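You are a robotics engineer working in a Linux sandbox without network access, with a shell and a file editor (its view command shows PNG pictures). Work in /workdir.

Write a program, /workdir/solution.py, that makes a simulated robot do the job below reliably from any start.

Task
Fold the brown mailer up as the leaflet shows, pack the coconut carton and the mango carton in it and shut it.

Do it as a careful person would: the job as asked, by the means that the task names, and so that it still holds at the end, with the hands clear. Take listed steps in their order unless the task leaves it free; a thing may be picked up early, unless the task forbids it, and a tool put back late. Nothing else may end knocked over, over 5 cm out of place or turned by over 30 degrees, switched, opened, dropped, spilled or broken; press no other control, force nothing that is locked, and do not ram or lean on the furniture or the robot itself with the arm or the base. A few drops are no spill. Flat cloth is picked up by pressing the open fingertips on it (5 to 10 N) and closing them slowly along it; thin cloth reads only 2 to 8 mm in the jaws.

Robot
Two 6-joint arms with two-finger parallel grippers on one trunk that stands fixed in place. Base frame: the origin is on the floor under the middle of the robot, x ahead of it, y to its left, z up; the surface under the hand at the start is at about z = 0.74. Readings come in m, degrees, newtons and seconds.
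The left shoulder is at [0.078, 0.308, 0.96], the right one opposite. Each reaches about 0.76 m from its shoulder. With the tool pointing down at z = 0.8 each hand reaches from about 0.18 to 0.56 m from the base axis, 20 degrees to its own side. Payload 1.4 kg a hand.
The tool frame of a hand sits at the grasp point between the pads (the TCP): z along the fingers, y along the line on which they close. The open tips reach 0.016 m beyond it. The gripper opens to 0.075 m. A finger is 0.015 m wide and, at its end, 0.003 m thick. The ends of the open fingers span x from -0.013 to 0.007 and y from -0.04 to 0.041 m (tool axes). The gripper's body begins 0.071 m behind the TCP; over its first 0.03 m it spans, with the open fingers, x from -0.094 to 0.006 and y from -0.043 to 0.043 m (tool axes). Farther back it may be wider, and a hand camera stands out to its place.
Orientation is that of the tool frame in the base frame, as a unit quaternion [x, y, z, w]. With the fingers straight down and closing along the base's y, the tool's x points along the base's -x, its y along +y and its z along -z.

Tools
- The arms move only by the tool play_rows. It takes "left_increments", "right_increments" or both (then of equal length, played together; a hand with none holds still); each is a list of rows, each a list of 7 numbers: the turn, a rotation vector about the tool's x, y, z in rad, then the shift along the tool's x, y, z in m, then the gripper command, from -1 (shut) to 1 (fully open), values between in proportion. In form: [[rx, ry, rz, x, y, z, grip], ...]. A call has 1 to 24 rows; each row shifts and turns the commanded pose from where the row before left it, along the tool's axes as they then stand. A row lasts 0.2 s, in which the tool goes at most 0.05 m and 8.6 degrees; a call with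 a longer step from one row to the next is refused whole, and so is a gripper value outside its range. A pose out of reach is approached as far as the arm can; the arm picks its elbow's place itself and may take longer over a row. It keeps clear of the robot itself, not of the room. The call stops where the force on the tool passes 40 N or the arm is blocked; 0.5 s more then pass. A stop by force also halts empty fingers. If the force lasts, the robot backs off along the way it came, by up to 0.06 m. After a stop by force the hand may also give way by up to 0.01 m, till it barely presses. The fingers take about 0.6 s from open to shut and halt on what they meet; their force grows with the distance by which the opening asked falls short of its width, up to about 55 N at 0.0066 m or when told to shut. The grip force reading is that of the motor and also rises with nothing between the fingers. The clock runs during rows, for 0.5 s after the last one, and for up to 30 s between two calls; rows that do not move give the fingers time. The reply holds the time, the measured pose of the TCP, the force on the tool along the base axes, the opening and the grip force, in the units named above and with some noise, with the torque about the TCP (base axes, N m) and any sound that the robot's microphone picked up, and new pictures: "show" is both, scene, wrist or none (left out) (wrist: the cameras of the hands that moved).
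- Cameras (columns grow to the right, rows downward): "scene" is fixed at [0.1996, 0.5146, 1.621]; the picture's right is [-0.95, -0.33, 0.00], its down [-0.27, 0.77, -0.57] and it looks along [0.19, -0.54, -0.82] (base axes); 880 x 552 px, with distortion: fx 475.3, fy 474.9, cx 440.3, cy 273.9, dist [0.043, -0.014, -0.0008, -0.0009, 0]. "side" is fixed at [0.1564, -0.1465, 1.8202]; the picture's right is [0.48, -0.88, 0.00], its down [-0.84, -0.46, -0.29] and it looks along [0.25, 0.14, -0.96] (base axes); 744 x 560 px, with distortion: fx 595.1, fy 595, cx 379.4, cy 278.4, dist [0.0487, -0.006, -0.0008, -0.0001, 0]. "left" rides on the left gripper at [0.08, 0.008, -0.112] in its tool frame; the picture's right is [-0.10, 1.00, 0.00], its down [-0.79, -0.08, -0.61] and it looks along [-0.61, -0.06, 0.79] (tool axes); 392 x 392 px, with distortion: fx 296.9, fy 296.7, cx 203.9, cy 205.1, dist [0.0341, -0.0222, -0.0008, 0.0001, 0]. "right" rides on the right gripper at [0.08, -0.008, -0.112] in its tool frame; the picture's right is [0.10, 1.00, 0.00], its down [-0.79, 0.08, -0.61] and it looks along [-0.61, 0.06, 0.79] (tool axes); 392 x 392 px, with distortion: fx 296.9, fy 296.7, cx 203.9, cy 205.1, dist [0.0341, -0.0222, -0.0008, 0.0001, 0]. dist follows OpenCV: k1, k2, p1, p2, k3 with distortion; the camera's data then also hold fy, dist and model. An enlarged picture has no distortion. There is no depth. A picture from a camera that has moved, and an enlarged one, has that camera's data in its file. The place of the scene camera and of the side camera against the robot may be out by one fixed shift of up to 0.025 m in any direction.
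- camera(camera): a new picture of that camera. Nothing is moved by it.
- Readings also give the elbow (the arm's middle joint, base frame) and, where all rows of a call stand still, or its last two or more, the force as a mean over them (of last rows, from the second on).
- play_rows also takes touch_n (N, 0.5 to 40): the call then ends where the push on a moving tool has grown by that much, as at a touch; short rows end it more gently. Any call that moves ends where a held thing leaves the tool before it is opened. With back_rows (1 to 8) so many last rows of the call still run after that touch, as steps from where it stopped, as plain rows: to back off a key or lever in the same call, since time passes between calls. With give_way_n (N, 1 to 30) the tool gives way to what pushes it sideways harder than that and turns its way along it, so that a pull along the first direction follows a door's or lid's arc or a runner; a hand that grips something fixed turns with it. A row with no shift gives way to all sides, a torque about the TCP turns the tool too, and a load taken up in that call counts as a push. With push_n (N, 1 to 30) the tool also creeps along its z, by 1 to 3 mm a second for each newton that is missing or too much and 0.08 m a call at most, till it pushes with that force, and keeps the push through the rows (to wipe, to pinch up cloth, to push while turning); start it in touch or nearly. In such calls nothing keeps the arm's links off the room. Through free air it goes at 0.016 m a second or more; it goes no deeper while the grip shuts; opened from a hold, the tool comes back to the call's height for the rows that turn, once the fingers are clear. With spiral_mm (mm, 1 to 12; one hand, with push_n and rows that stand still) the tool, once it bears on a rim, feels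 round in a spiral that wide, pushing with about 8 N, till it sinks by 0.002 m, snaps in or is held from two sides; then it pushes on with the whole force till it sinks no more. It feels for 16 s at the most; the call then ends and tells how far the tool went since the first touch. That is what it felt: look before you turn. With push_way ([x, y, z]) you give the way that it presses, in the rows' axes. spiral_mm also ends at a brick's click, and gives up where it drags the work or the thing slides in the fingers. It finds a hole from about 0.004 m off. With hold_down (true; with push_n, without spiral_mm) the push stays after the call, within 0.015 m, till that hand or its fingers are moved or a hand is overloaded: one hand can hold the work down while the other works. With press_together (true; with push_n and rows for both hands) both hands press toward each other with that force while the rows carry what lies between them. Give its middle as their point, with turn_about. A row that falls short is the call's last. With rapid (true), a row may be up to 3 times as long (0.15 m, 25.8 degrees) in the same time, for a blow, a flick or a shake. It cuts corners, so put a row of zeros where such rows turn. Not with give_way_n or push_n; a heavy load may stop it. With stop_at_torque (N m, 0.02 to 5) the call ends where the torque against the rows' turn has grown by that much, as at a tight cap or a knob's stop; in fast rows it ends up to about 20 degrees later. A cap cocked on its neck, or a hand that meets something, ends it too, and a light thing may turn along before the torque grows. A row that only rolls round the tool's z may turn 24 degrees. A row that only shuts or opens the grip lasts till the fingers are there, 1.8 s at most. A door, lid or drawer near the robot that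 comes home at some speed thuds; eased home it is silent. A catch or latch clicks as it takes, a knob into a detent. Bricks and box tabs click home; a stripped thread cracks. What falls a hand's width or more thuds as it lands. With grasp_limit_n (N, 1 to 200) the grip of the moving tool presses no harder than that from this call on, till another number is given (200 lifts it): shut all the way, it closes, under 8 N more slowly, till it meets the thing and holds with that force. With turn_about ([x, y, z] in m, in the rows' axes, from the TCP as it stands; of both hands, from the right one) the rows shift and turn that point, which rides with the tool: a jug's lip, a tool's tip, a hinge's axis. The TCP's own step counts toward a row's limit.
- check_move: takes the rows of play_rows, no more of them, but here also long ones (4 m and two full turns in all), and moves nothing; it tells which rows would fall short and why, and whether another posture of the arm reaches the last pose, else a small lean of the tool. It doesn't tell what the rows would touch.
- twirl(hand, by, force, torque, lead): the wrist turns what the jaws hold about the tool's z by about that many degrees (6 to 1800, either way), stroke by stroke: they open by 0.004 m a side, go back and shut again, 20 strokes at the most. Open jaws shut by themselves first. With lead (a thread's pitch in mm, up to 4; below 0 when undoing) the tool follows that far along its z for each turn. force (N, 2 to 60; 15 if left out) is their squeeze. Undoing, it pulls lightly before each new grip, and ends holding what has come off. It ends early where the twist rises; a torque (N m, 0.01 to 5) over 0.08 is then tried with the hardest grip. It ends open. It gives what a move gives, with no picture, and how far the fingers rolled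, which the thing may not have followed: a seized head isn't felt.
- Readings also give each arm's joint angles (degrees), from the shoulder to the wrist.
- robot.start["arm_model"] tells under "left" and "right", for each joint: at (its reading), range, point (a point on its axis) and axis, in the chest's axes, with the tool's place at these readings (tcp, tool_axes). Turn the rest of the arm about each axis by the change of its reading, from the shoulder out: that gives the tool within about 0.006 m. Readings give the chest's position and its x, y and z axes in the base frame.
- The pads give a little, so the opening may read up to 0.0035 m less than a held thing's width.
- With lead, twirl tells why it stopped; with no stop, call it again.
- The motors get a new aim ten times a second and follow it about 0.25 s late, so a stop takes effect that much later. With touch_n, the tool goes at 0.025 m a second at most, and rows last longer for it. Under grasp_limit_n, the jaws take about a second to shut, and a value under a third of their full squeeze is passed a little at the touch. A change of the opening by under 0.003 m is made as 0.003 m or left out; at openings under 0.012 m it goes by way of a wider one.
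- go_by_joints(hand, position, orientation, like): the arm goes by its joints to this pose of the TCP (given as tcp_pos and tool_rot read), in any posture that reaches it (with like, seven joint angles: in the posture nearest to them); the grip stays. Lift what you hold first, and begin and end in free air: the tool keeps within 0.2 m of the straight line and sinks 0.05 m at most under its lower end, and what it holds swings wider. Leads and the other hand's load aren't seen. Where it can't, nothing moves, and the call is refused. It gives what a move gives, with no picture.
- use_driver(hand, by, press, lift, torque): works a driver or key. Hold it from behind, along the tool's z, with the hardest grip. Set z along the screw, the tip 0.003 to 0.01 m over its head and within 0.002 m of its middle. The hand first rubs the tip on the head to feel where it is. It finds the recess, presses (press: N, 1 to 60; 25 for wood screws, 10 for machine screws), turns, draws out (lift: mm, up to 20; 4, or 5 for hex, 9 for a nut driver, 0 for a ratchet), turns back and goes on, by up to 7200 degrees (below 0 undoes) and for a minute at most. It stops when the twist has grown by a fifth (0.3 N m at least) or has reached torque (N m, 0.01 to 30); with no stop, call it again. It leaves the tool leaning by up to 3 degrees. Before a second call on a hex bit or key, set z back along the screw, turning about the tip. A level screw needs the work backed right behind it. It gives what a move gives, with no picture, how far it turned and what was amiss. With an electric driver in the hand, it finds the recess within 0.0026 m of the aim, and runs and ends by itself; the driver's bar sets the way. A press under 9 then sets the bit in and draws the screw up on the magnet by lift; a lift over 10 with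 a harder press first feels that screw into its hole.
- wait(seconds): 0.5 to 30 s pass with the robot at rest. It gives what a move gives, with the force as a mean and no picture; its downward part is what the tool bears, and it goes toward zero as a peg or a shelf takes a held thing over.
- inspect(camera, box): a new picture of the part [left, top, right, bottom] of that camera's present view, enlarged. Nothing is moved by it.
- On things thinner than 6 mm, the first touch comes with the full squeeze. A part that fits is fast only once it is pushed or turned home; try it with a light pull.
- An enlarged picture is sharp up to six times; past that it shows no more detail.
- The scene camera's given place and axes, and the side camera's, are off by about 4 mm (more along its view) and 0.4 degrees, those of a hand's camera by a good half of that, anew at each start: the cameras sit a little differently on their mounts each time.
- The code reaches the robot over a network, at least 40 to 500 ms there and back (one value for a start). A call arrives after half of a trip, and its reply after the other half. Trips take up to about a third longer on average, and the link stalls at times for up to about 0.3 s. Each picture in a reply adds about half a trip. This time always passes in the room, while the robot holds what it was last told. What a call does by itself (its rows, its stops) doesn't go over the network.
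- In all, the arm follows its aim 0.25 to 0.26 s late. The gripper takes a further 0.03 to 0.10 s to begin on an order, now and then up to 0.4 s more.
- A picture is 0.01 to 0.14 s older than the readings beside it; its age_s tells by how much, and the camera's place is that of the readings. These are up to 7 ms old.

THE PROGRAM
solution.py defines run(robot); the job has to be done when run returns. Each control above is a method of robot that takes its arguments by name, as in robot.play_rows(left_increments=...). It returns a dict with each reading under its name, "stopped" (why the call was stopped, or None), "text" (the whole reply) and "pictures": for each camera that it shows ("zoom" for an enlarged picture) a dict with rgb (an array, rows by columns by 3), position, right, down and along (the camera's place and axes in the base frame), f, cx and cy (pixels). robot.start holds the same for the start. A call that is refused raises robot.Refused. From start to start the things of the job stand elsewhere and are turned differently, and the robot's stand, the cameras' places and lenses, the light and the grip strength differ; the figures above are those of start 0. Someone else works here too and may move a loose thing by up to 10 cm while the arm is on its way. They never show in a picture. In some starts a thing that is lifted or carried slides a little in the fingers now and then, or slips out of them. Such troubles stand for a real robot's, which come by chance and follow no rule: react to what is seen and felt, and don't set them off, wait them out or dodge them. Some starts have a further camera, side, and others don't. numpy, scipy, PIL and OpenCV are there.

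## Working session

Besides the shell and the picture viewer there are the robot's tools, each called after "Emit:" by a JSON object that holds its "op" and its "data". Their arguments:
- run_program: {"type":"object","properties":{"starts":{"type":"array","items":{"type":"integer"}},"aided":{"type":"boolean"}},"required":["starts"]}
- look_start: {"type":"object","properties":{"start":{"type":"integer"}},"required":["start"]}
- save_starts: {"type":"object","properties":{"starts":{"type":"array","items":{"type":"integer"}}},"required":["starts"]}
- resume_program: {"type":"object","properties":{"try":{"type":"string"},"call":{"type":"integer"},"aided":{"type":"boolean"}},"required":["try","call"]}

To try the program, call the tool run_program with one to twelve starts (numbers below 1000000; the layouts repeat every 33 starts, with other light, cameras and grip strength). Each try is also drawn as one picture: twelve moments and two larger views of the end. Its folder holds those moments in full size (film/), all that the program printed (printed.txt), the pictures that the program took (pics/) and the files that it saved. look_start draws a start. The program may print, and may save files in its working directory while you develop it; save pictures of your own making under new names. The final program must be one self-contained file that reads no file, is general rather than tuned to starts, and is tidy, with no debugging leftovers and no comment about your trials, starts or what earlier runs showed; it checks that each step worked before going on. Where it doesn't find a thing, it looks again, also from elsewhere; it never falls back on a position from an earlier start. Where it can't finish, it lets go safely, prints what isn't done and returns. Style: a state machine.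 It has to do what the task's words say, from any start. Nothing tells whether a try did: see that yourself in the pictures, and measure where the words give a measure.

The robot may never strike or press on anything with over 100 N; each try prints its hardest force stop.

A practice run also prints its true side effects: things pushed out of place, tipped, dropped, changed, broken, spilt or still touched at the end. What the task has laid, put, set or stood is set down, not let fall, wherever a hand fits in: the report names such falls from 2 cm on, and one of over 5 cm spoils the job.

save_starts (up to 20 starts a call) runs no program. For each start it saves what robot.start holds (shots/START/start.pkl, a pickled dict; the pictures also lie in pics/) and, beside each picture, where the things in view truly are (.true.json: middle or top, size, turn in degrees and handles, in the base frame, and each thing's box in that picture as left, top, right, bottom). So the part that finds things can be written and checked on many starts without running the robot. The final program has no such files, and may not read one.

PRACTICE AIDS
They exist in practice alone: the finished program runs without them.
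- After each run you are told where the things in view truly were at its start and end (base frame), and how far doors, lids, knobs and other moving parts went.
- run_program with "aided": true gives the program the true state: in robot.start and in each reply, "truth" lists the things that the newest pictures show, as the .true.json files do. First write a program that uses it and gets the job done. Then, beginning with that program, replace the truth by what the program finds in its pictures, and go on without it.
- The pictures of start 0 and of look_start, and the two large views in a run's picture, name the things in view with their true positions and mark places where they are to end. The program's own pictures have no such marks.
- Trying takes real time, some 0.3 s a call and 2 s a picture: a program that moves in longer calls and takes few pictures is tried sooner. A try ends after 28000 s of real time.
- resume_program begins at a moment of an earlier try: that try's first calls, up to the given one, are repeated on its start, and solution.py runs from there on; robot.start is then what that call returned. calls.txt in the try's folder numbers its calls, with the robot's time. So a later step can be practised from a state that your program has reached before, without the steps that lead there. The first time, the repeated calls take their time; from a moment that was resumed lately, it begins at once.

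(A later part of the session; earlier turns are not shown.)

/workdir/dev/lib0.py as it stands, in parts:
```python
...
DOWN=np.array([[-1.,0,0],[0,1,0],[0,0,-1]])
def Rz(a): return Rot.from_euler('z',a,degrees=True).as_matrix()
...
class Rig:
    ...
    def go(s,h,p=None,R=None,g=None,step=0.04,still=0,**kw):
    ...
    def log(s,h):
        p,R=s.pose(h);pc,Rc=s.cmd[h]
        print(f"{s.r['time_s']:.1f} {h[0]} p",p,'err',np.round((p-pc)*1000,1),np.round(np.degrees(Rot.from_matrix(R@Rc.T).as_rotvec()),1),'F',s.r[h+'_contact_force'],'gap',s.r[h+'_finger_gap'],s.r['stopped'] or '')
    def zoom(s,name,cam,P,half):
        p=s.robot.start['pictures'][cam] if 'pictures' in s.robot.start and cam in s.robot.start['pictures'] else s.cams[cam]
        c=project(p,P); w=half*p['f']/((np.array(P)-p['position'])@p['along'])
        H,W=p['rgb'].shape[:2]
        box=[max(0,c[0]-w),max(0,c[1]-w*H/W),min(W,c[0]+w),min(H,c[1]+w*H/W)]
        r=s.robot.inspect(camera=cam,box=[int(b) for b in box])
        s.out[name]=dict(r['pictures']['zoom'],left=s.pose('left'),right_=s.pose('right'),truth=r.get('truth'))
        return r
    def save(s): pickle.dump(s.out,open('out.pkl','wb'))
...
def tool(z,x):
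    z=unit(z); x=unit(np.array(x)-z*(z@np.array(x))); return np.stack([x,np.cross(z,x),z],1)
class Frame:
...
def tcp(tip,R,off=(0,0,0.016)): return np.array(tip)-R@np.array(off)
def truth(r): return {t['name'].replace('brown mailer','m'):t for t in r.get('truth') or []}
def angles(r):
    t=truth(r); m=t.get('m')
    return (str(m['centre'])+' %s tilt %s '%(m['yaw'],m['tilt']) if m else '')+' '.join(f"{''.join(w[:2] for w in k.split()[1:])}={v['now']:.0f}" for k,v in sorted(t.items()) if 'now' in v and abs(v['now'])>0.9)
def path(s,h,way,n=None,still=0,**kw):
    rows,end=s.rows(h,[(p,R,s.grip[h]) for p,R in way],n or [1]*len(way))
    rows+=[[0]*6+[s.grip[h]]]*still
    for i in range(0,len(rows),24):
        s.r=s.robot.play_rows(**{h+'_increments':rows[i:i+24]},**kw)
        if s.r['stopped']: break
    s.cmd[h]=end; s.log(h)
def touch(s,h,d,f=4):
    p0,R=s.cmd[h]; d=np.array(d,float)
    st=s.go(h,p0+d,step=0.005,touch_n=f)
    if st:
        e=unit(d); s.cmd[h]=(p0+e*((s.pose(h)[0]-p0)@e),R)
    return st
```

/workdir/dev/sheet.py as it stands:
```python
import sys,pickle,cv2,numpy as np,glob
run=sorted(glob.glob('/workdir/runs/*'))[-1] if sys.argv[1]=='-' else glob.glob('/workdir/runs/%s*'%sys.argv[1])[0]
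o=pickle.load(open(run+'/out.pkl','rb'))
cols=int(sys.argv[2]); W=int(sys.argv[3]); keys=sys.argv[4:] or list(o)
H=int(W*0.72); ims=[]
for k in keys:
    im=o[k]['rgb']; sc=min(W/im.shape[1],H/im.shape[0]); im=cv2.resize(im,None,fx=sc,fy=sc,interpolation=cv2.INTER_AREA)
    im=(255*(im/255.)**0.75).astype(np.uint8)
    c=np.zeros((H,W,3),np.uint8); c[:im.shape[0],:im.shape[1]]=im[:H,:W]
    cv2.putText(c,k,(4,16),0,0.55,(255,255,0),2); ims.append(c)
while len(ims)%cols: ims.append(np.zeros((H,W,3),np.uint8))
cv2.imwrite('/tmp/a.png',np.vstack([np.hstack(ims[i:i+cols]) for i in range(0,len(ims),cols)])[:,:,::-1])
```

Emit:
{"op": "run_program", "data": {"starts": [0], "aided": true}}

```text
start 0: the program ran to its end; ended at 42 s after 22 calls; force stops 0; side effects: mailer is still touched; picture: runs/005_start0/film.png
truly, at the start (base frame, m): brown mailer middle [0.341, -0.045, 0.741], turned -112.0 degrees; coconut carton middle [0.597, 0.165, 0.75], turned 138.0 degrees; brown mailer inside top [0.345, -0.047, 0.743], turned -112.0 degrees; mango carton middle [0.528, -0.393, 0.75], turned 57.0 degrees; brown mailer left inner wall middle [0.414, 0.135, 0.741], turned to 0.0 degrees (shut 90.0, open 0.0); brown mailer right inner wall middle [0.269, -0.225, 0.741], turned to 0.0 degrees (shut 90.0, open 0.0); brown mailer left front ear middle [0.304, 0.094, 0.741], turned to -0.0 degrees (shut 90.0, open 0.0); brown mailer left wall top middle [0.401, 0.103, 0.741], turned to 0.0 degrees (shut 90.0, open 0.0); brown mailer right wall top middle [0.282, -0.193, 0.741], turned to 0.0 degrees (shut 90.0, open 0.0); brown mailer left outer wall middle [0.388, 0.071, 0.741], turned to -0.0 degrees (shut 90.0, open 0.0); brown mailer right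 back ear middle [0.379, -0.184, 0.741], turned to 0.0 degrees (shut 90.0, open 0.0)
truly, at the end (base frame, m): brown mailer middle [0.341, -0.045, 0.741], turned -112.0 degrees; coconut carton middle [0.597, 0.165, 0.75], turned 138.0 degrees; brown mailer inside top [0.345, -0.047, 0.743], turned -112.0 degrees; mango carton middle [0.528, -0.393, 0.75], turned 57.0 degrees; brown mailer right outer wall middle [0.295, -0.161, 0.741], turned to 0.0 degrees (shut 90.0, open 0.0); brown mailer front wall middle [0.26, -0.012, 0.741], turned to 0.0 degrees (shut 90.0, open 0.0); brown mailer back wall middle [0.423, -0.078, 0.741], turned to -0.0 degrees (shut 90.0, open 0.0); brown mailer right front ear middle [0.218, -0.119, 0.741], turned to 0.0 degrees (shut 90.0, open 0.0); brown mailer right back ear middle [0.379, -0.184, 0.741], turned to 0.0 degrees (shut 90.0, open 0.0); brown mailer right wall top middle [0.282, -0.193, 0.741], turned to -0.0 degrees (shut 90.0, open 0.0); brown mailer right inner wall middle [0.269, -0.225, 0.741], turned to 0.0 degrees (shut 90.0, open 0.0); brown mailer left outer wall middle [0.388, 0.071, 0.741], turned to -0.0 degrees (shut 90.0, open 0.0); brown mailer left inner wall middle [0.414, 0.135, 0.741], turned to 0.0 degrees (shut 90.0, open 0.0); brown mailer left front ear middle [0.304, 0.094, 0.741], turned to -0.0 degrees (shut 90.0, open 0.0); brown mailer left back ear middle [0.465, 0.029, 0.741], turned to 0.0 degrees (shut 90.0, open 0.0); brown mailer left wall top middle [0.401, 0.103, 0.741], turned to 0.0 degrees (shut 90.0, open 0.0)
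truly, parts that move: brown mailer left inner wall turns from 90 (shut) to 0 (open) degrees: 0 at the start, 0 to 0 on the way, 0 at the end; brown mailer right inner wall turns from 90 (shut) to 0 (open) degrees: 0 at the start, 0 to 0 on the way, 0 at the end; brown mailer left front ear turns from 90 (shut) to 0 (open) degrees: -0 at the start, -0 to -0 on the way, -0 at the end; brown mailer left wall top turns from 90 (shut) to 0 (open) degrees: 0 at the start, 0 to 0 on the way, 0 at the end; brown mailer right wall top turns from 90 (shut) to 0 (open) degrees: 0 at the start, 0 to 0 on the way, -0 at the end; brown mailer left outer wall turns from 90 (shut) to 0 (open) degrees: -0 at the start, -0 to -0 on the way, -0 at the end; brown mailer right back ear turns from 90 (shut) to 0 (open) degrees: 0 at the start, 0 to 0 on the way, 0 at the end; brown mailer right outer wall turns from 90 (shut) to 0 (open) degrees: -0 at the start, -0 to -0 on the way, 0 at the end
3.4 r p [ 0.3278 -0.0824  0.8744] err [ 1.8 -0.3 -1.6] [ 0.7 -0.5  0.5] F [-1.0, -1.2, -0.8] gap 0.0 
4.9 r p [ 0.3216 -0.0852  0.7838] err [-4.4 -3.1  2.8] [-0.5  1.   0.4] F [-1.1, 0.2, 0.2] gap 0.0 
7.3 r p [ 0.3251 -0.0819  0.7592] err [-0.9  0.2 18.2] [0.1 0.4 0.4] F [-0.2, 0.2, 1.2] gap 0.0 stopped in row 8 (right hand): the force on the tool changed by as much as was asked; the commanded pose now lies on the row's line, as far along as the tool got
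9.0 r p [ 0.3252 -0.0822  0.7588] err [-0.8 -0.1  2.6] [0.2 0.3 0.3] F [2.2, 2.3, 8.2] gap 0.0 
10.9 r p [ 0.3253 -0.0825  0.7583] err [-0.7 -0.4  5.1] [0.1 0.4 0.3] F [1.0, 1.9, 13.0] gap 0.0 
12.7 r p [ 0.3251 -0.0827  0.7579] err [-0.9 -0.6  7.7] [0.1 0.4 0.3] F [1.8, 1.7, 17.7] gap 0.0 
15.2 l p [0.4356 0.1875 0.8569] err [0.9 0.7 0.9] [-0.5 -0.2 -0.6] F [-2.5, 0.5, -0.2] gap 0.0 
16.5 l p [0.4288 0.1881 0.7807] err [-5.9  1.3  4.7] [-0.1  1.5 -0.5] F [-0.3, -0.5, -0.1] gap 0.0 
19.0 l p [0.4339 0.1863 0.7554] err [-0.8 -0.5 19.4] [-0.3  0.3 -0.5] F [3.8, -1.8, 3.9] gap 0.0 stopped in row 8 (left hand): the force on the tool changed by as much as was asked; the commanded pose now lies on the row's line, as far along as the tool got
21.9 l p [0.4308 0.1781 0.7553] err [ 4.4 11.7 -0.1] [ 2.9 -0.8 -1.1] F [3.3, 3.4, 2.4] gap 0.0 
24.5 l p [0.4255 0.1662 0.7751] err [-0.1  1.7 -3.7] [ 0.4  0.  -0.5] F [0.7, -0.6, -0.8] gap 0.0 
[0.341, -0.045, 0.741] -112.0 tilt 0 
27.9 l p [0.4202 0.1516 0.819 ] err [ 0.6  2.  -3.9] [ 0.4  0.  -0.5] F [1.2, 0.8, -1.1] gap 0.0 
[0.341, -0.045, 0.741] -112.0 tilt 0 
32.1 l p [0.4021 0.1046 0.8694] err [ 1.   0.8 -2.9] [ 0.1  0.1 -0.5] F [0.6, -0.5, -1.9] gap 0.0 
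[0.341, -0.045, 0.741] -112.0 tilt 0 
34.2 l p [0.4312 0.1769 0.8976] err [ 0.1 -1.1 -4.7] [ 0.2 -0.2  1.2] F [-0.5, 0.9, -1.5] gap 0.0 
[0.341, -0.045, 0.741] -112.0 tilt 0 
[0.341, -0.045, 0.741] -112.0 tilt 0
```

```bash
cd /workdir; cut -c1-170 $(ls -d runs/* | tail -1)/printed.txt; python3 dev/sheet.py - 3 420 a b arc10 arc30 arc60 rel
```

```text
3.4 r p [ 0.3278 -0.0824  0.8744] err [ 1.8 -0.3 -1.6] [ 0.7 -0.5  0.5] F [-1.0, -1.2, -0.8] gap 0.0 
4.9 r p [ 0.3216 -0.0852  0.7838] err [-4.4 -3.1  2.8] [-0.5  1.   0.4] F [-1.1, 0.2, 0.2] gap 0.0 
7.3 r p [ 0.3251 -0.0819  0.7592] err [-0.9  0.2 18.2] [0.1 0.4 0.4] F [-0.2, 0.2, 1.2] gap 0.0 stopped in row 8 (right hand): the force on the tool changed by as much as
9.0 r p [ 0.3252 -0.0822  0.7588] err [-0.8 -0.1  2.6] [0.2 0.3 0.3] F [2.2, 2.3, 8.2] gap 0.0 
10.9 r p [ 0.3253 -0.0825  0.7583] err [-0.7 -0.4  5.1] [0.1 0.4 0.3] F [1.0, 1.9, 13.0] gap 0.0 
12.7 r p [ 0.3251 -0.0827  0.7579] err [-0.9 -0.6  7.7] [0.1 0.4 0.3] F [1.8, 1.7, 17.7] gap 0.0 
15.2 l p [0.4356 0.1875 0.8569] err [0.9 0.7 0.9] [-0.5 -0.2 -0.6] F [-2.5, 0.5, -0.2] gap 0.0 
16.5 l p [0.4288 0.1881 0.7807] err [-5.9  1.3  4.7] [-0.1  1.5 -0.5] F [-0.3, -0.5, -0.1] gap 0.0 
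19.0 l p [0.4339 0.1863 0.7554] err [-0.8 -0.5 19.4] [-0.3  0.3 -0.5] F [3.8, -1.8, 3.9] gap 0.0 stopped in row 8 (left hand): the force on the tool changed by as much as
21.9 l p [0.4308 0.1781 0.7553] err [ 4.4 11.7 -0.1] [ 2.9 -0.8 -1.1] F [3.3, 3.4, 2.4] gap 0.0 
24.5 l p [0.4255 0.1662 0.7751] err [-0.1  1.7 -3.7] [ 0.4  0.  -0.5] F [0.7, -0.6, -0.8] gap 0.0 
[0.341, -0.045, 0.741] -112.0 tilt 0 
27.9 l p [0.4202 0.1516 0.819 ] err [ 0.6  2.  -3.9] [ 0.4  0.  -0.5] F [1.2, 0.8, -1.1] gap 0.0 
[0.341, -0.045, 0.741] -112.0 tilt 0 
32.1 l p [0.4021 0.1046 0.8694] err [ 1.   0.8 -2.9] [ 0.1  0.1 -0.5] F [0.6, -0.5, -1.9] gap 0.0 
[0.341, -0.045, 0.741] -112.0 tilt 0 
34.2 l p [0.4312 0.1769 0.8976] err [ 0.1 -1.1 -4.7] [ 0.2 -0.2  1.2] F [-0.5, 0.9, -1.5] gap 0.0 
[0.341, -0.045, 0.741] -112.0 tilt 0 
[0.341, -0.045, 0.741] -112.0 tilt 0 
```

View /tmp/a.png

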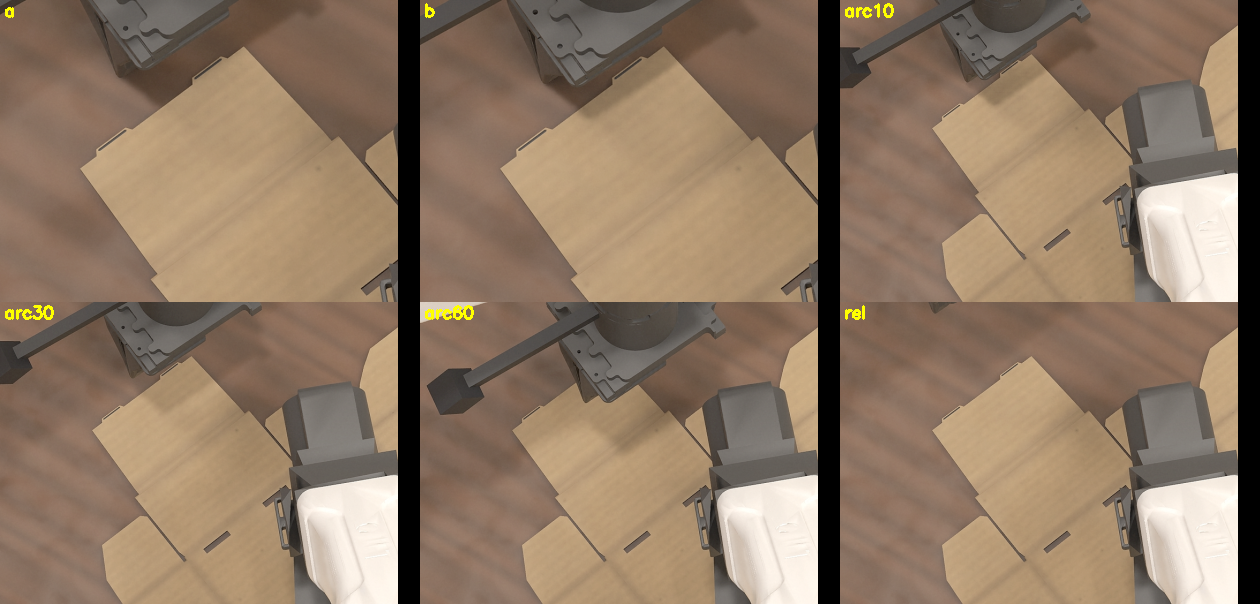

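```bash
cd /workdir; python3 - <<'E'
s=open('dev/lib0.py').read()
s=s.replace("""        print(f"{s.r['time_s']:.1f} {h[0]} p",p,'err',np.round((p-pc)*1000,1),np.round(np.degrees(Rot.from_matrix(R@Rc.T).as_rotvec()),1),'F',s.r[h+'_contact_force'],'gap',s.r[h+'_finger_gap'],s.r['stopped'] or '')""",
"""        B=getattr(s,'B',None); M=B.R.T if B else np.eye(3); tip=p+R[:,2]*0.016
        f=lambda v,n=0:' '.join(f'{x:.{n}f}' for x in v)
        say(f"{s.r['time_s']:.0f}s {h[0]} tip",f(M@(tip-(B.c if B else 0))*1000,1),'| e',f(M@(p-pc)*1000),'| F',f(M@s.r[h+'_contact_force']),'| g',round(s.r[h+'_finger_gap']*1000,1),'STOP' if s.r['stopped'] else '',angles(s.r))""")
s+='''
def say(*a):
    with open('log.txt','a') as f: print(*a,file=f)
'''
s=s.replace("""(str(m['centre'])+' %s tilt %s '%(m['yaw'],m['tilt']) if m else '')""","""('[%d %d %d %d/%d] '%(*np.round(np.array(m['centre'])*1000),m['yaw'],m['tilt']) if m else '')""")
open('dev/lib0.py','w').write(s)
E
cat > dev/last.sh <<'E'
#!/bin/bash
d=$(ls -d /workdir/runs/* | tail -1); echo $d; cat $d/log.txt | tail -${1:-60} | cut -c1-200
E
chmod +x dev/last.sh
cat dev/lib0.py > solution.py; cat >> solution.py <<'E'
def run(robot):
    t0=time.time()
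    s=Rig(robot)
    m=truth(robot.start)['m']; B=s.B=Frame(m['centre'],m['yaw'])
    L,R_='left','right'
    Rr=Rz(30)@DOWN
    s.go(R_,tcp(B(40,0,120),Rr),Rr,g=-1)
    s.go(R_,tcp(B(40,0,25),Rr),Rr)
    touch(s,R_,[0,0,-0.04])
    s.go(R_,s.cmd[R_][0]-[0,0,0.006])
    Rl=tool(B.d(0.35,0,-1),B.d(0,-1,0))
    s.go(L,tcp(B(-240,0,100),Rl),Rl,g=-1)
    s.go(L,tcp(B(-240,0,20),Rl),Rl)
    touch(s,L,[0,0,-0.04],3)
    z0=(s.cmd[L][0]+Rl[:,2]*0.016)[2]*1000-740+1
    s.zoom('a','side',B(-150,0,30),0.16)
    s.go(L,tcp(B(-215,0,z0),Rl),step=0.005,still=1)
    s.zoom('b','side',B(-200,0,0),0.1)
    def arc(a0,a1,r,da=2.5):
        way=[(tcp(B(-93-r*np.cos(a),0,z0+r*np.sin(a)),Rl),Rl) for a in np.radians(np.arange(a0,a1+.1,da))]
        path(s,L,way)
    arc(1,4,122,1)
    arc(5,10,122,1)
    s.zoom('c','side',B(-150,0,30),0.16)
    arc(12.5,30,122)
    s.zoom('d','side',B(-150,0,30),0.16)
    arc(32.5,60,122)
    s.zoom('e','side',B(-150,0,30),0.16)
    s.go(L,s.cmd[L][0]+B.d(-0.08,0,0.03))
    s.zoom('rel','side',B(-150,0,30),0.16)
    s.r=robot.wait(seconds=3); s.log(L)
    s.save(); say(time.time()-t0)
E
```

```text
(no output)
```

Emit:
{"op": "run_program", "data": {"starts": [0], "aided": true}}

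```text
start 0: the program ran to its end; ended at 36 s after 20 calls; force stops 0; side effects: mailer is still touched; picture: runs/006_start0/film.png
truly, at the start (base frame, m): brown mailer middle [0.341, -0.045, 0.741], turned -112.0 degrees; coconut carton middle [0.597, 0.165, 0.75], turned 138.0 degrees; brown mailer inside top [0.345, -0.047, 0.743], turned -112.0 degrees; mango carton middle [0.528, -0.393, 0.75], turned 57.0 degrees; brown mailer left inner wall middle [0.414, 0.135, 0.741], turned to 0.0 degrees (shut 90.0, open 0.0); brown mailer right inner wall middle [0.269, -0.225, 0.741], turned to 0.0 degrees (shut 90.0, open 0.0); brown mailer left front ear middle [0.304, 0.094, 0.741], turned to -0.0 degrees (shut 90.0, open 0.0); brown mailer left wall top middle [0.401, 0.103, 0.741], turned to 0.0 degrees (shut 90.0, open 0.0); brown mailer right wall top middle [0.282, -0.193, 0.741], turned to 0.0 degrees (shut 90.0, open 0.0); brown mailer left outer wall middle [0.388, 0.071, 0.741], turned to -0.0 degrees (shut 90.0, open 0.0); brown mailer right back ear middle [0.379, -0.184, 0.741], turned to 0.0 degrees (shut 90.0, open 0.0)
truly, at the end (base frame, m): brown mailer middle [0.34, -0.048, 0.741], turned -112.0 degrees; coconut carton middle [0.597, 0.165, 0.75], turned 138.0 degrees; brown mailer inside top [0.344, -0.049, 0.743], turned -112.0 degrees; mango carton middle [0.528, -0.393, 0.75], turned 57.0 degrees; brown mailer right outer wall middle [0.294, -0.164, 0.741], turned to -0.0 degrees (shut 90.0, open 0.0); brown mailer front wall middle [0.259, -0.015, 0.742], turned to 0.0 degrees (shut 90.0, open 0.0); brown mailer back wall middle [0.422, -0.08, 0.741], turned to -0.0 degrees (shut 90.0, open 0.0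); brown mailer right front ear middle [0.217, -0.123, 0.742], turned to 0.0 degrees (shut 90.0, open 0.0); brown mailer right back ear middle [0.379, -0.186, 0.742], turned to 0.0 degrees (shut 90.0, open 0.0); brown mailer right wall top middle [0.282, -0.196, 0.741], turned to 0.0 degrees (shut 90.0, open 0.0); brown mailer right inner wall middle [0.269, -0.228, 0.741], turned to -0.0 degrees (shut 90.0, open 0.0); brown mailer left inner wall middle [0.412, 0.133, 0.742], turned to -0.0 degrees (shut 90.0, open 0.0); brown mailer left outer wall middle [0.386, 0.069, 0.742], turned to 0.0 degrees (shut 90.0, open 0.0); brown mailer left wall top middle [0.399, 0.101, 0.742], turned to -0.0 degrees (shut 90.0, open 0.0); brown mailer left front ear middle [0.302, 0.091, 0.742], turned to 0.0 degrees (shut 90.0, open 0.0); brown mailer left back ear middle [0.463, 0.027, 0.742], turned to 0.0 degrees (shut 90.0, open 0.0)
truly, parts that move: brown mailer left inner wall turns from 90 (shut) to 0 (open) degrees: 0 at the start, 0 to 0 on the way, -0 at the end; brown mailer right inner wall turns from 90 (shut) to 0 (open) degrees: 0 at the start, 0 to 0 on the way, -0 at the end; brown mailer left front ear turns from 90 (shut) to 0 (open) degrees: -0 at the start, -0 to -0 on the way, 0 at the end; brown mailer left wall top turns from 90 (shut) to 0 (open) degrees: 0 at the start, 0 to 0 on the way, -0 at the end; brown mailer right wall top turns from 90 (shut) to 0 (open) degrees: 0 at the start, 0 to 0 on the way, 0 at the end; brown mailer left outer wall turns from 90 (shut) to 0 (open) degrees: -0 at the start, -0 to -0 on the way, 0 at the end; brown mailer right back ear turns from 90 (shut) to 0 (open) degrees: 0 at the start, 0 to 0 on the way, 0 at the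 end; brown mailer right outer wall turns from 90 (shut) to 0 (open) degrees: -0 at the start, -0 to -0 on the way, -0 at the end
```

```bash
cd /workdir; dev/last.sh; python3 dev/sheet.py - 3 420
```

```text
/workdir/runs/006_start0
4s r tip 38.2 1.4 118.2 | e -2 1 -2 | F 2 -1 -1 | g 0.0  [341 -45 741 -112/0] 
5s r tip 44.7 -2.6 27.8 | e 4 -2 3 | F 0 -1 0 | g 0.0  [341 -45 741 -112/0] 
8s r tip 40.4 -1.2 3.3 | e 0 -1 18 | F -2 1 1 | g 0.0 STOP [341 -45 741 -112/0] 
9s r tip 40.7 -1.7 2.5 | e 1 -2 5 | F 1 -0 10 | g 0.0  [341 -45 741 -112/0] 
11s l tip -243.1 -0.2 100.6 | e -3 -0 1 | F 1 -2 0 | g 0.0  [341 -45 741 -112/0] 
13s l tip -240.5 -4.5 25.1 | e -0 -4 5 | F 1 1 0 | g 0.0  [341 -45 741 -112/0] 
15s l tip -240.0 -1.1 1.3 | e -0 -1 21 | F 0 -0 2 | g 0.0 STOP [341 -45 741 -112/0] 
18s l tip -219.1 -0.8 2.0 | e -4 -1 -0 | F -0 0 0 | g 0.0  [340 -48 742 -112/0] 
20s l tip -217.6 -0.5 6.2 | e -3 -0 -5 | F -1 0 -1 | g 0.0  [340 -48 741 -112/0] 
22s l tip -215.4 -0.6 19.9 | e -2 -1 -3 | F -1 2 -2 | g 0.0  [340 -48 741 -112/0] 
25s l tip -200.7 -0.3 59.1 | e -2 -0 -4 | F -0 1 -2 | g 0.0  [340 -48 741 -112/0] 
29s l tip -156.5 -0.3 103.6 | e -2 -0 -4 | F 0 0 -2 | g 0.0  [340 -48 741 -112/0] 
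31s l tip -234.7 4.5 137.6 | e -1 4 -0 | F 0 -3 0 | g 0.0  [340 -48 741 -112/0] 
36s l tip -234.9 1.4 138.2 | e -1 1 0 | F 0 -4 1 | g 0.0  [340 -48 741 -112/0] 
52.682722091674805
```

View /tmp/a.png

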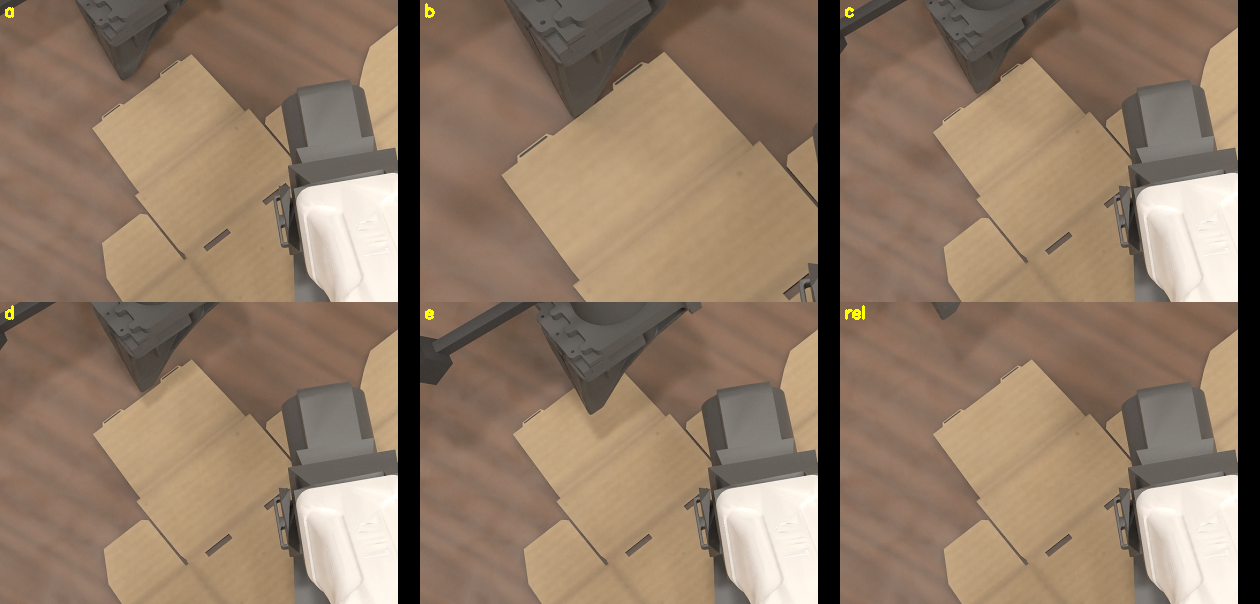

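```bash
cd /workdir; cat >> dev/lib0.py <<'E'
SIDE={'left':1,'right':-1}
LIM=np.array([[-148,173],[-88,118],[2,175],[-88,88],[2,178],[-118,118]],float)
def ik(h,p,R):
    """joint angles in degrees and the least room to a limit (negative: out of reach)"""
    sg=SIDE[h]
    W=np.asarray(p)-R@np.array([0.044,0,0.1657])-[0.06,0.3*sg,0.96]
    a=np.arctan2(W[1],W[0]); e=np.array([np.cos(a),np.sin(a),0]); l=np.array([-e[1],e[0],0]); z=R[:,2]
    pitch=np.arctan2(z@e,z[2])%(2*np.pi); n=e*np.sin(pitch)+np.array([0,0,np.cos(pitch)])
    q5=np.degrees(np.arcsin(np.clip(z@l,-1,1)))
    x0=np.cross(l,n); y0=np.cross(z,x0)
    q6=np.degrees(np.arctan2(R[:,0]@y0,R[:,0]@x0))
    J=W-0.074*n; r=J@e-0.02; d=np.hypot(r,J[2]); a1,a2=0.264,0.2522
    c=(d*d-a1*a1-a2*a2)/(2*a1*a2); el=np.arccos(np.clip(c,-1,1))
    q2=np.degrees(np.arctan2(r,J[2])-np.arctan2(a2*np.sin(el),a1+a2*np.cos(el)))
    q3=np.degrees(el)+13.77
    q=np.array([-sg*np.degrees(a),q2,q3,np.degrees(pitch)-q2-q3,90+q5,q6])
    room=min((q-LIM[:,0]).min(),(LIM[:,1]-q).min(),np.degrees(el) if c<1 else (a1+a2-d)*1000)
    return q,room
E
python3 - <<'E'
exec(open('/workdir/dev/lib0.py').read())
for i in (0,1,8):
  s=pickle.load(open(f'/workdir/shots/{i}/start.pkl','rb'))
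  for h in SIDE:
    print(h,ik(h,s[h+'_tcp_pos'],Rot.from_quat(s[h+'_tool_rot']).as_matrix()),s[h+'_joint angles'])
B=Frame([0.341,-0.045],-112)
for t in (0,20,45,60,70):
  for x in (1,-1):
    R=tool(B.d(np.sin(np.radians(t)),0,-np.cos(np.radians(t))),B.d(0,x,0))
    print(t,x,ik('left',tcp(B(-228,0,0),R),R))
  for x in (1,-1):
    R=tool(B.d(np.sin(np.radians(t)),0,-np.cos(np.radians(t))),B.d(x,0,x*0.01))
    print(t,'u',x,ik('left',tcp(B(-228,0,0),R),R))
E
```

```text
left (array([-25.1203,   5.8936,  98.1164,  76.3657,  90.5526,  24.5456]), np.float64(11.634332363309142)) [-25.2, 5.9, 0.0, 97.9, 76.6, 90.5, -24.5]
right (array([-44.5038,  23.8983,  81.8677,  73.8319,  89.7518, -44.0464]), np.float64(14.168076204178561)) [-44.5, 23.8, 0.0, 81.8, 73.9, 90.2, -44.0]
left (array([ 40.7184,  10.0656,  88.7417,  80.6336,  89.8746, -40.2607]), np.float64(7.366387761874492)) [40.7, 10.2, 0.0, 88.5, 80.9, 89.9, 40.2]
right (array([29.5062, 13.1358, 87.0687, 79.3598, 90.5441, 28.9353]), np.float64(8.64018993490049)) [29.5, 13.1, 0.0, 86.9, 79.5, 89.5, 29.0]
left (array([ 45.1885,  19.3112,  88.1685,  72.034 ,  90.3238, -44.7287]), np.float64(15.966036070235049)) [45.2, 19.3, 0.0, 88.0, 72.2, 90.4, 44.7]
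right (array([-51.5066,  22.8351,  83.3431,  73.4293,  89.3907, -50.9358]), np.float64(14.57071933243219)) [-51.5, 22.8, 0.0, 83.3, 73.5, 90.5, -51.0]
0 1 (array([  19.783 ,   34.7739,  114.9093,   30.3168,   90.    , -177.783 ]), np.float64(-59.78302854316317))
0 -1 (array([20.2325, 49.6324, 86.5791, 43.7885, 90.    ,  1.7675]), np.float64(44.21152951837723))
0 u 1 (array([ 13.6247,  42.4682, 100.3971,  37.1347,  90.    , -81.6247]), np.float64(36.375344550447664))
0 u -1 (array([ 26.4909,  41.9636, 101.3604,  36.676 ,  90.    ,  85.5091]), np.float64(32.490911281072755))
20 1 (array([   9.678 ,   38.6248,  111.2476,   34.5691,   70.4797, -166.9136]), np.float64(-48.91360499105298))
20 -1 (array([12.1225, 53.1175, 82.7068, 47.7484, 70.3088, 10.4978]), np.float64(40.25158813409644))
20 u 1 (array([  5.3083,  49.6211,  94.0383,  42.3087,  70.8763, -72.3021]), np.float64(45.69129754927094))
20 u -1 (array([ 16.9878,  41.8562, 100.3792,  39.5859,  70.0797,  95.332 ]), np.float64(22.667953994670114))
45 1 (array([  -0.3076,   52.0637,   98.77  ,   49.952 ,   49.142 , -149.8764]), np.float64(-31.876411667257145))
45 -1 (array([ 3.8896, 66.0026, 68.3256, 62.9396, 47.7725, 24.8215]), np.float64(25.06040429240727))
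45 u 1 (array([ -1.9312,  65.8734,  77.8545,  58.3515,  49.7354, -57.887 ]), np.float64(29.64853974040041))
45 u -1 (array([  6.1376,  51.129 ,  90.4776,  53.6805,  47.1422, 111.8925]), np.float64(6.107470548008536))
60 1 (array([  -4.2799,   64.4995,   86.1503,   66.8339,   39.0574, -135.3578]), np.float64(-17.35783241760896))
60 -1 (array([ 0.5145, 80.0357, 50.187 , 82.168 , 36.308 , 38.2111]), np.float64(5.831989376506343))
60 u 1 (array([ -4.3121,  80.1146,  61.2563,  76.1443,  39.0771, -45.3172]), np.float64(11.855662573650733))
60 u -1 (array([  1.1127,  62.3354,  78.1163,  71.2449,  35.9906, 127.3515]), np.float64(-9.351538217429834))
70 1 (array([  -6.0355,   74.9134,   74.8056,   82.5278,   33.9602, -122.7121]), np.float64(-4.71208133194466))
70 -1 (array([ -1.    , 101.9992,  13.77  , 111.2616,  30.1183,  51.14  ]), np.float64(-23.261607171901403))
70 u 1 (array([ -5.0671,  93.5617,  42.9973,  94.7856,  33.1992, -33.7949]), np.float64(-6.785566290311522))
70 u -1 (array([ -1.4504,  72.9527,  65.6248,  88.9765,  30.4492, 141.7457]), np.float64(-23.745706622555645))
```

```bash
cd /workdir; cat dev/lib0.py > solution.py; cat >> solution.py <<'E'
def run(robot):
    t0=time.time()
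    s=Rig(robot)
    m=truth(robot.start)['m']; B=s.B=Frame(m['centre'],m['yaw'])
    L,R_='left','right'
    Rr=Rz(30)@DOWN
    s.go(R_,tcp(B(40,0,120),Rr),Rr,g=-1)
    s.go(R_,tcp(B(40,0,15),Rr),Rr)
    touch(s,R_,[0,0,-0.04])
    s.go(R_,s.cmd[R_][0]-[0,0,0.012])
    s.zoom('a','side',B(-100,0,30),0.16)
    log=s.log; s.log=lambda h:None
    for name,t,x,g in [('open5',6,(0,-1,0),1),('open20',20,(0,-1,0),1),('open40',40,(0,-1,0),1),('open55',55,(0,-1,0),1),('shut0',0,(0,-1,0),-1),('straight',0,(1,0,0),-1),('slant',0,(-1,0,0),-1)]:
        m=truth(s.r)['m']; B=s.B=Frame(m['centre'],m['yaw'])
        say('---',name)
        t=np.radians(t); Rl=tool(B.d(np.sin(t),0,-np.cos(t)),B.d(*x))
        off=np.array([-0.003,0,0.016])
        if g>0: off[1]=-0.039*np.sign(Rl[:,1]@B.d(1,0,0))
        if name=='straight': off[0]=0.004
        if name=='slant': off[0]=-0.011
        P=lambda u,z: tcp(B(u,0,z),Rl,off)
        s.go(L,P(-245,70),Rl,g=g)
        s.go(L,P(-245,12),Rl)
        touch(s,L,[0,0,-0.03],3)
        z0=(s.cmd[L][0]+Rl@off)[2]*1000-740
        say('z0',z0)
        s.go(L,P(-205,z0-0.5),step=0.008,still=1); log(L); log(R_)
        def arc(a0,a1,r,da=2.5):
            path(s,L,[(P(-93-r*np.cos(a),z0+r*np.sin(a)),Rl) for a in np.radians(np.arange(a0,a1+.1,da))]); log(L)
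        arc(1,4,112,1)
        arc(5,12,112,1)
        if truth(s.r).get('m left outer wall',{}).get('now',0)>3 or truth(s.r).get('m left inner wall',{}).get('now',0)>3:
            s.zoom(name,'side',B(-150,0,30),0.16)
        s.go(L,s.cmd[L][0]+B.d(-0.06,0,0.02)); log(L)
    s.save(); say(time.time()-t0)
E
```

```text
(no output)
```

Emit:
{"op": "run_program", "data": {"starts": [0], "aided": true}}

```text
start 0: the program ran to its end; ended at 105 s after 56 calls; force stops 0; side effects: mailer is still touched; picture: runs/007_start0/film.png
truly, at the start (base frame, m): brown mailer middle [0.341, -0.045, 0.741], turned -112.0 degrees; coconut carton middle [0.597, 0.165, 0.75], turned 138.0 degrees; brown mailer inside top [0.345, -0.047, 0.743], turned -112.0 degrees; mango carton middle [0.528, -0.393, 0.75], turned 57.0 degrees; brown mailer left inner wall middle [0.414, 0.135, 0.741], turned to 0.0 degrees (shut 90.0, open 0.0); brown mailer right inner wall middle [0.269, -0.225, 0.741], turned to 0.0 degrees (shut 90.0, open 0.0); brown mailer left front ear middle [0.304, 0.094, 0.741], turned to -0.0 degrees (shut 90.0, open 0.0); brown mailer left wall top middle [0.401, 0.103, 0.741], turned to 0.0 degrees (shut 90.0, open 0.0); brown mailer right wall top middle [0.282, -0.193, 0.741], turned to 0.0 degrees (shut 90.0, open 0.0); brown mailer left outer wall middle [0.388, 0.071, 0.741], turned to -0.0 degrees (shut 90.0, open 0.0); brown mailer right back ear middle [0.379, -0.184, 0.741], turned to 0.0 degrees (shut 90.0, open 0.0)
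truly, at the end (base frame, m): brown mailer middle [0.319, -0.123, 0.741], turned -109.0 degrees; coconut carton middle [0.597, 0.165, 0.75], turned 138.0 degrees; brown mailer inside top [0.323, -0.124, 0.743], turned -109.0 degrees; mango carton middle [0.528, -0.393, 0.75], turned 57.0 degrees; brown mailer front wall middle [0.236, -0.094, 0.742], turned to 0.0 degrees (shut 90.0, open 0.0); brown mailer left outer wall middle [0.359, -0.004, 0.742], turned to 0.1 degrees (shut 90.0, open 0.0); brown mailer back wall middle [0.402, -0.151, 0.741], turned to -0.0 degrees (shut 90.0, open 0.0); brown mailer left front ear middle [0.274, 0.014, 0.742], turned to 0.0 degrees (shut 90.0, open 0.0); brown mailer left wall top middle [0.371, 0.029, 0.742], turned to 0.0 degrees (shut 90.0, open 0.0); brown mailer left back ear middle [0.438, -0.042, 0.742], turned to 0.0 degrees (shut 90.0, open 0.0); brown mailer left inner wall middle [0.382, 0.061, 0.742], turned to 0.1 degrees (shut 90.0, open 0.0); brown mailer right outer wall middle [0.278, -0.241, 0.742], turned to 0.0 degrees (shut 90.0, open 0.0); brown mailer right front ear middle [0.199, -0.203, 0.742], turned to 0.0 degrees (shut 90.0, open 0.0); brown mailer right back ear middle [0.363, -0.259, 0.742], turned to 0.0 degrees (shut 90.0, open 0.0); brown mailer lid middle [0.484, -0.179, 0.742], turned to 0.0 degrees (shut 90.0, open 0.0); brown mailer left lid wing middle [0.518, -0.08, 0.742], turned to 0.0 degrees (shut 90.0, open 0.0)
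truly, parts that move: brown mailer left inner wall turns from 90 (shut) to 0 (open) degrees: 0 at the start, 0 to 2.5 on the way, 0.1 at the end; brown mailer right inner wall turns from 90 (shut) to 0 (open) degrees: 0 at the start, 0 to 0 on the way, 0 at the end; brown mailer left front ear turns from 90 (shut) to 0 (open) degrees: -0 at the start, -0 to -0 on the way, 0 at the end; brown mailer left wall top turns from 90 (shut) to 0 (open) degrees: 0 at the start, 0 to 2.9 on the way, 0 at the end; brown mailer right wall top turns from 90 (shut) to 0 (open) degrees: 0 at the start, 0 to 0 on the way, -0 at the end; brown mailer left outer wall turns from 90 (shut) to 0 (open) degrees: -0 at the start, -0 to 5.7 on the way, 0.1 at the end; brown mailer right back ear turns from 90 (shut) to 0 (open) degrees: 0 at the start, 0 to 0 on the way, 0 at the end; brown mailer right outer wall turns from 90 (shut) to 0 (open) degrees: -0 at the start, -0 to -0 on the way, 0 at the end
```

```bash
cd /workdir; dev/last.sh; python3 dev/sheet.py - 3 420
```

```text
/workdir/runs/007_start0
3s r tip 39.4 1.8 118.4 | e -0 2 -2 | F 1 -0 -1 | g 0.0  [341 -45 741 -112/0] 
5s r tip 45.1 -3.4 18.2 | e 5 -3 3 | F 0 -1 0 | g 0.0  [341 -45 741 -112/0] 
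7s r tip 40.8 -1.1 3.2 | e 1 -1 28 | F 2 -1 0 | g 0.0 STOP [341 -45 741 -112/0] 
8s r tip 41.7 -1.3 1.5 | e 2 -1 10 | F -1 1 23 | g 0.0  [341 -45 741 -112/0] 
--- open5
z0 -1.088960393330808
17s l tip -171.7 -5.1 2.4 | e -5 -2 -0 | F -1 -3 0 | g 75.0  [339 -53 742 -112/0] 
17s r tip 41.1 -1.4 3.0 | e 1 -1 12 | F 1 -0 2 | g 0.0  [339 -53 742 -112/0] 
19s l tip -171.6 -4.6 7.4 | e -5 -1 -3 | F -1 0 -2 | g 75.0  [339 -53 741 -112/0] leouwa=2
21s l tip -168.5 -3.7 21.5 | e -4 -1 -5 | F -2 -0 -2 | g 75.0  [338 -55 741 -112/0] leinwa=2 leouwa=5 lewato=3
23s l tip -223.8 -2.1 42.5 | e 0 1 -4 | F -1 0 -1 | g 75.0  [338 -55 741 -112/0] leinwa=1
--- open20
z0 0.3261324777243999
30s l tip -190.7 -5.1 9.8 | e -21 -2 -3 | F -6 1 6 | g 75.0  [338 -55 741 -112/0] leinwa=1
30s r tip 31.1 -2.1 3.2 | e 1 -1 12 | F 1 1 0 | g 0.0  [338 -55 741 -112/0] leinwa=1
32s l tip -171.4 -4.0 17.5 | e -3 -1 -4 | F -2 2 -1 | g 75.0  [336 -66 742 -112/0] leouwa=1
34s l tip -169.5 -3.1 32.2 | e -3 -0 -5 | F -1 2 -2 | g 75.0  [336 -67 742 -112/0] leinwa=2 leouwa=6 lewato=3
36s l tip -226.7 0.3 53.7 | e -1 3 -3 | F 0 -0 -0 | g 75.0  [336 -67 742 -112/0] leinwa=1
--- open40
z0 2.7745721323213957
43s l tip -202.7 -5.3 21.7 | e -26 -2 -4 | F -17 1 17 | g 75.0  [336 -67 742 -112/0] leinwa=1
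43s r tip 19.8 -4.9 3.3 | e 2 -1 12 | F -0 0 -0 | g 0.0  [336 -67 742 -112/0] leinwa=1
45s l tip -177.3 -4.0 32.2 | e -2 -1 -3 | F -0 -0 -1 | g 75.0  [332 -79 742 -111/0] 
48s l tip -174.9 -3.1 45.6 | e -2 -0 -5 | F -1 0 -1 | g 75.0  [332 -79 742 -111/0] 
49s l tip -231.3 1.8 71.2 | e 1 4 0 | F 1 -3 1 | g 75.0  [332 -79 742 -111/0] 
--- open55
z0 3.4758472911124727
56s l tip -182.6 -5.2 35.9 | e 0 -2 1 | F -1 1 2 | g 75.0  [325 -95 742 -110/0] 
56s r tip 8.7 -6.6 3.6 | e 4 -2 12 | F -0 0 1 | g 0.0  [325 -95 742 -110/0] 
58s l tip -183.3 -3.9 40.1 | e -1 -1 -3 | F -0 2 -1 | g 75.0  [325 -95 742 -110/0] 
60s l tip -181.2 -2.9 54.4 | e -1 0 -4 | F -1 3 -1 | g 75.0  [325 -95 742 -110/0] 
61s l tip -239.6 4.0 77.6 | e 1 7 -1 | F 0 -3 1 | g 75.0  [325 -95 742 -110/0] 
--- shut0
z0 -0.39999999999997726
70s l tip -206.9 -1.5 0.3 | e -2 1 1 | F -1 -3 0 | g 0.0  [323 -107 742 -110/0] 
70s r tip -8.8 -5.7 3.6 | e 4 -2 12 | F -0 0 0 | g 0.0  [323 -107 742 -110/0] 
71s l tip -206.8 -3.2 4.7 | e -2 -0 -3 | F -1 1 -1 | g 0.0  [323 -108 742 -110/0] 
74s l tip -205.1 -3.2 19.6 | e -2 -0 -3 | F -0 0 -2 | g 0.0  [323 -108 742 -110/0] 
75s l tip -261.6 -0.1 39.7 | e 1 3 -3 | F 0 3 -1 | g 0.0  [323 -108 742 -110/0] 
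--- straight
z0 1.1999999999999318
84s l tip -242.6 -3.1 0.9 | e -31 -3 0 | F -13 -2 13 | g 0.0  [323 -108 742 -110/0] 
84s r tip -21.4 -8.3 3.6 | e 4 -2 12 | F -1 1 -0 | g 0.0  [323 -108 742 -110/0] 
86s l tip -210.7 -1.7 5.5 | e -2 -2 -4 | F -0 1 -1 | g 0.0  [319 -122 742 -109/0] 
88s l tip -207.8 -0.7 21.1 | e -1 -1 -3 | F 0 1 -2 | g 0.0  [319 -123 742 -109/0] 
90s l tip -266.9 2.4 40.9 | e -0 2 -4 | F 0 0 -2 | g 0.0  [319 -123 742 -109/0] 
--- slant
z0 0.0
100s l tip -256.2 -0.7 -0.2 | e -40 -1 0 | F 1 2 3 | g 0.0  [319 -123 741 -109/0] 
100s r tip -36.5 -9.8 3.2 | e 4 -3 12 | F -1 1 2 | g 0.0  [319 -123 741 -109/0] 
102s l tip -256.1 -0.7 0.0 | e -40 -1 -8 | F -0 -0 -0 | g 0.0  [319 -123 741 -109/0] 
104s l tip -256.0 -0.6 0.0 | e -42 -1 -23 | F -1 -1 -1 | g 0.0  [319 -123 741 -109/0] 
105s l tip -314.5 1.4 18.0 | e -41 1 -25 | F -0 3 -1 | g 0.0  [319 -123 741 -109/0] 
120.06373953819275
```

```bash
cd /workdir; cat dev/lib0.py > solution.py; cat >> solution.py <<'E'
def run(robot):
    t0=time.time()
    s=Rig(robot)
    m=truth(robot.start)['m']; B=s.B=Frame(m['centre'],m['yaw'])
    L,R_='left','right'
    Rr=tool(B.d(-0.5,0,-1),B.d(1,0,0))
    s.go(R_,tcp(B(70,20,120),Rr),Rr,g=-1)
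    s.go(R_,tcp(B(70,20,20),Rr),Rr)
    touch(s,R_,[0,0,-0.04])
    s.go(R_,still=5,push_n=10,hold_down=True,push_way=list(Rr.T@[0,0,-1.]))
    say(s.r['text'].split('\n')[-1])
    t=np.radians(8); Rl=tool(B.d(0,np.sin(t),-np.cos(t)),B.d(-1,0,0))
    off=np.array([-0.003,-0.0375*np.sign(Rl[:,1]@B.d(0,1,0)),0.016])
    P=lambda v,z: tcp(B(-45,v,z),Rl,off)
    s.go(L,P(-135,70),Rl,g=1)
    s.go(L,P(-135,12),Rl)
    touch(s,L,[0,0,-0.03],3)
    z0=(s.cmd[L][0]+Rl@off)[2]*1000-740
    say('z0',z0)
    s.go(L,P(-110,z0+0.3),step=0.005,still=1); s.log(R_)
    s.zoom('a','side',B(-20,-80,30),0.12)
    def pt(a):
        a=np.radians(a)
        if a<np.radians(80):
            d=14*a/np.radians(80)
            return P(-56.5-(56+4*min(1,a/0.5))*np.cos(a)+d*np.sin(t),z0+1+62*np.sin(a)-d*np.cos(t))
        return P(-56.5-48*np.cos(a)-2*np.sin(a),z0+1+48*np.sin(a)-2*np.cos(a))
    def arc(a0,a1):
        path(s,L,[(pt(a),Rl) for a in np.linspace(a0,a1,int(abs(a1-a0)/8)+2)[1:]],still=1)
    path(s,L,[(pt(a),Rl) for a in (2,4,6,8,10)],still=1)
    for a in (25,45,90,125,165):
        say('fold',a)
        arc(10,a)
        if a in(45,125,165): s.zoom('f%d'%a,'side',B(-20,-60,30),0.12)
        arc(a,10)
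    s.log(R_)
    s.r=robot.wait(seconds=5); s.log(L)
    s.zoom('z','side',B(-20,-60,30),0.12)
    s.save(); say(time.time()-t0)
E
```

```text
(no output)
```

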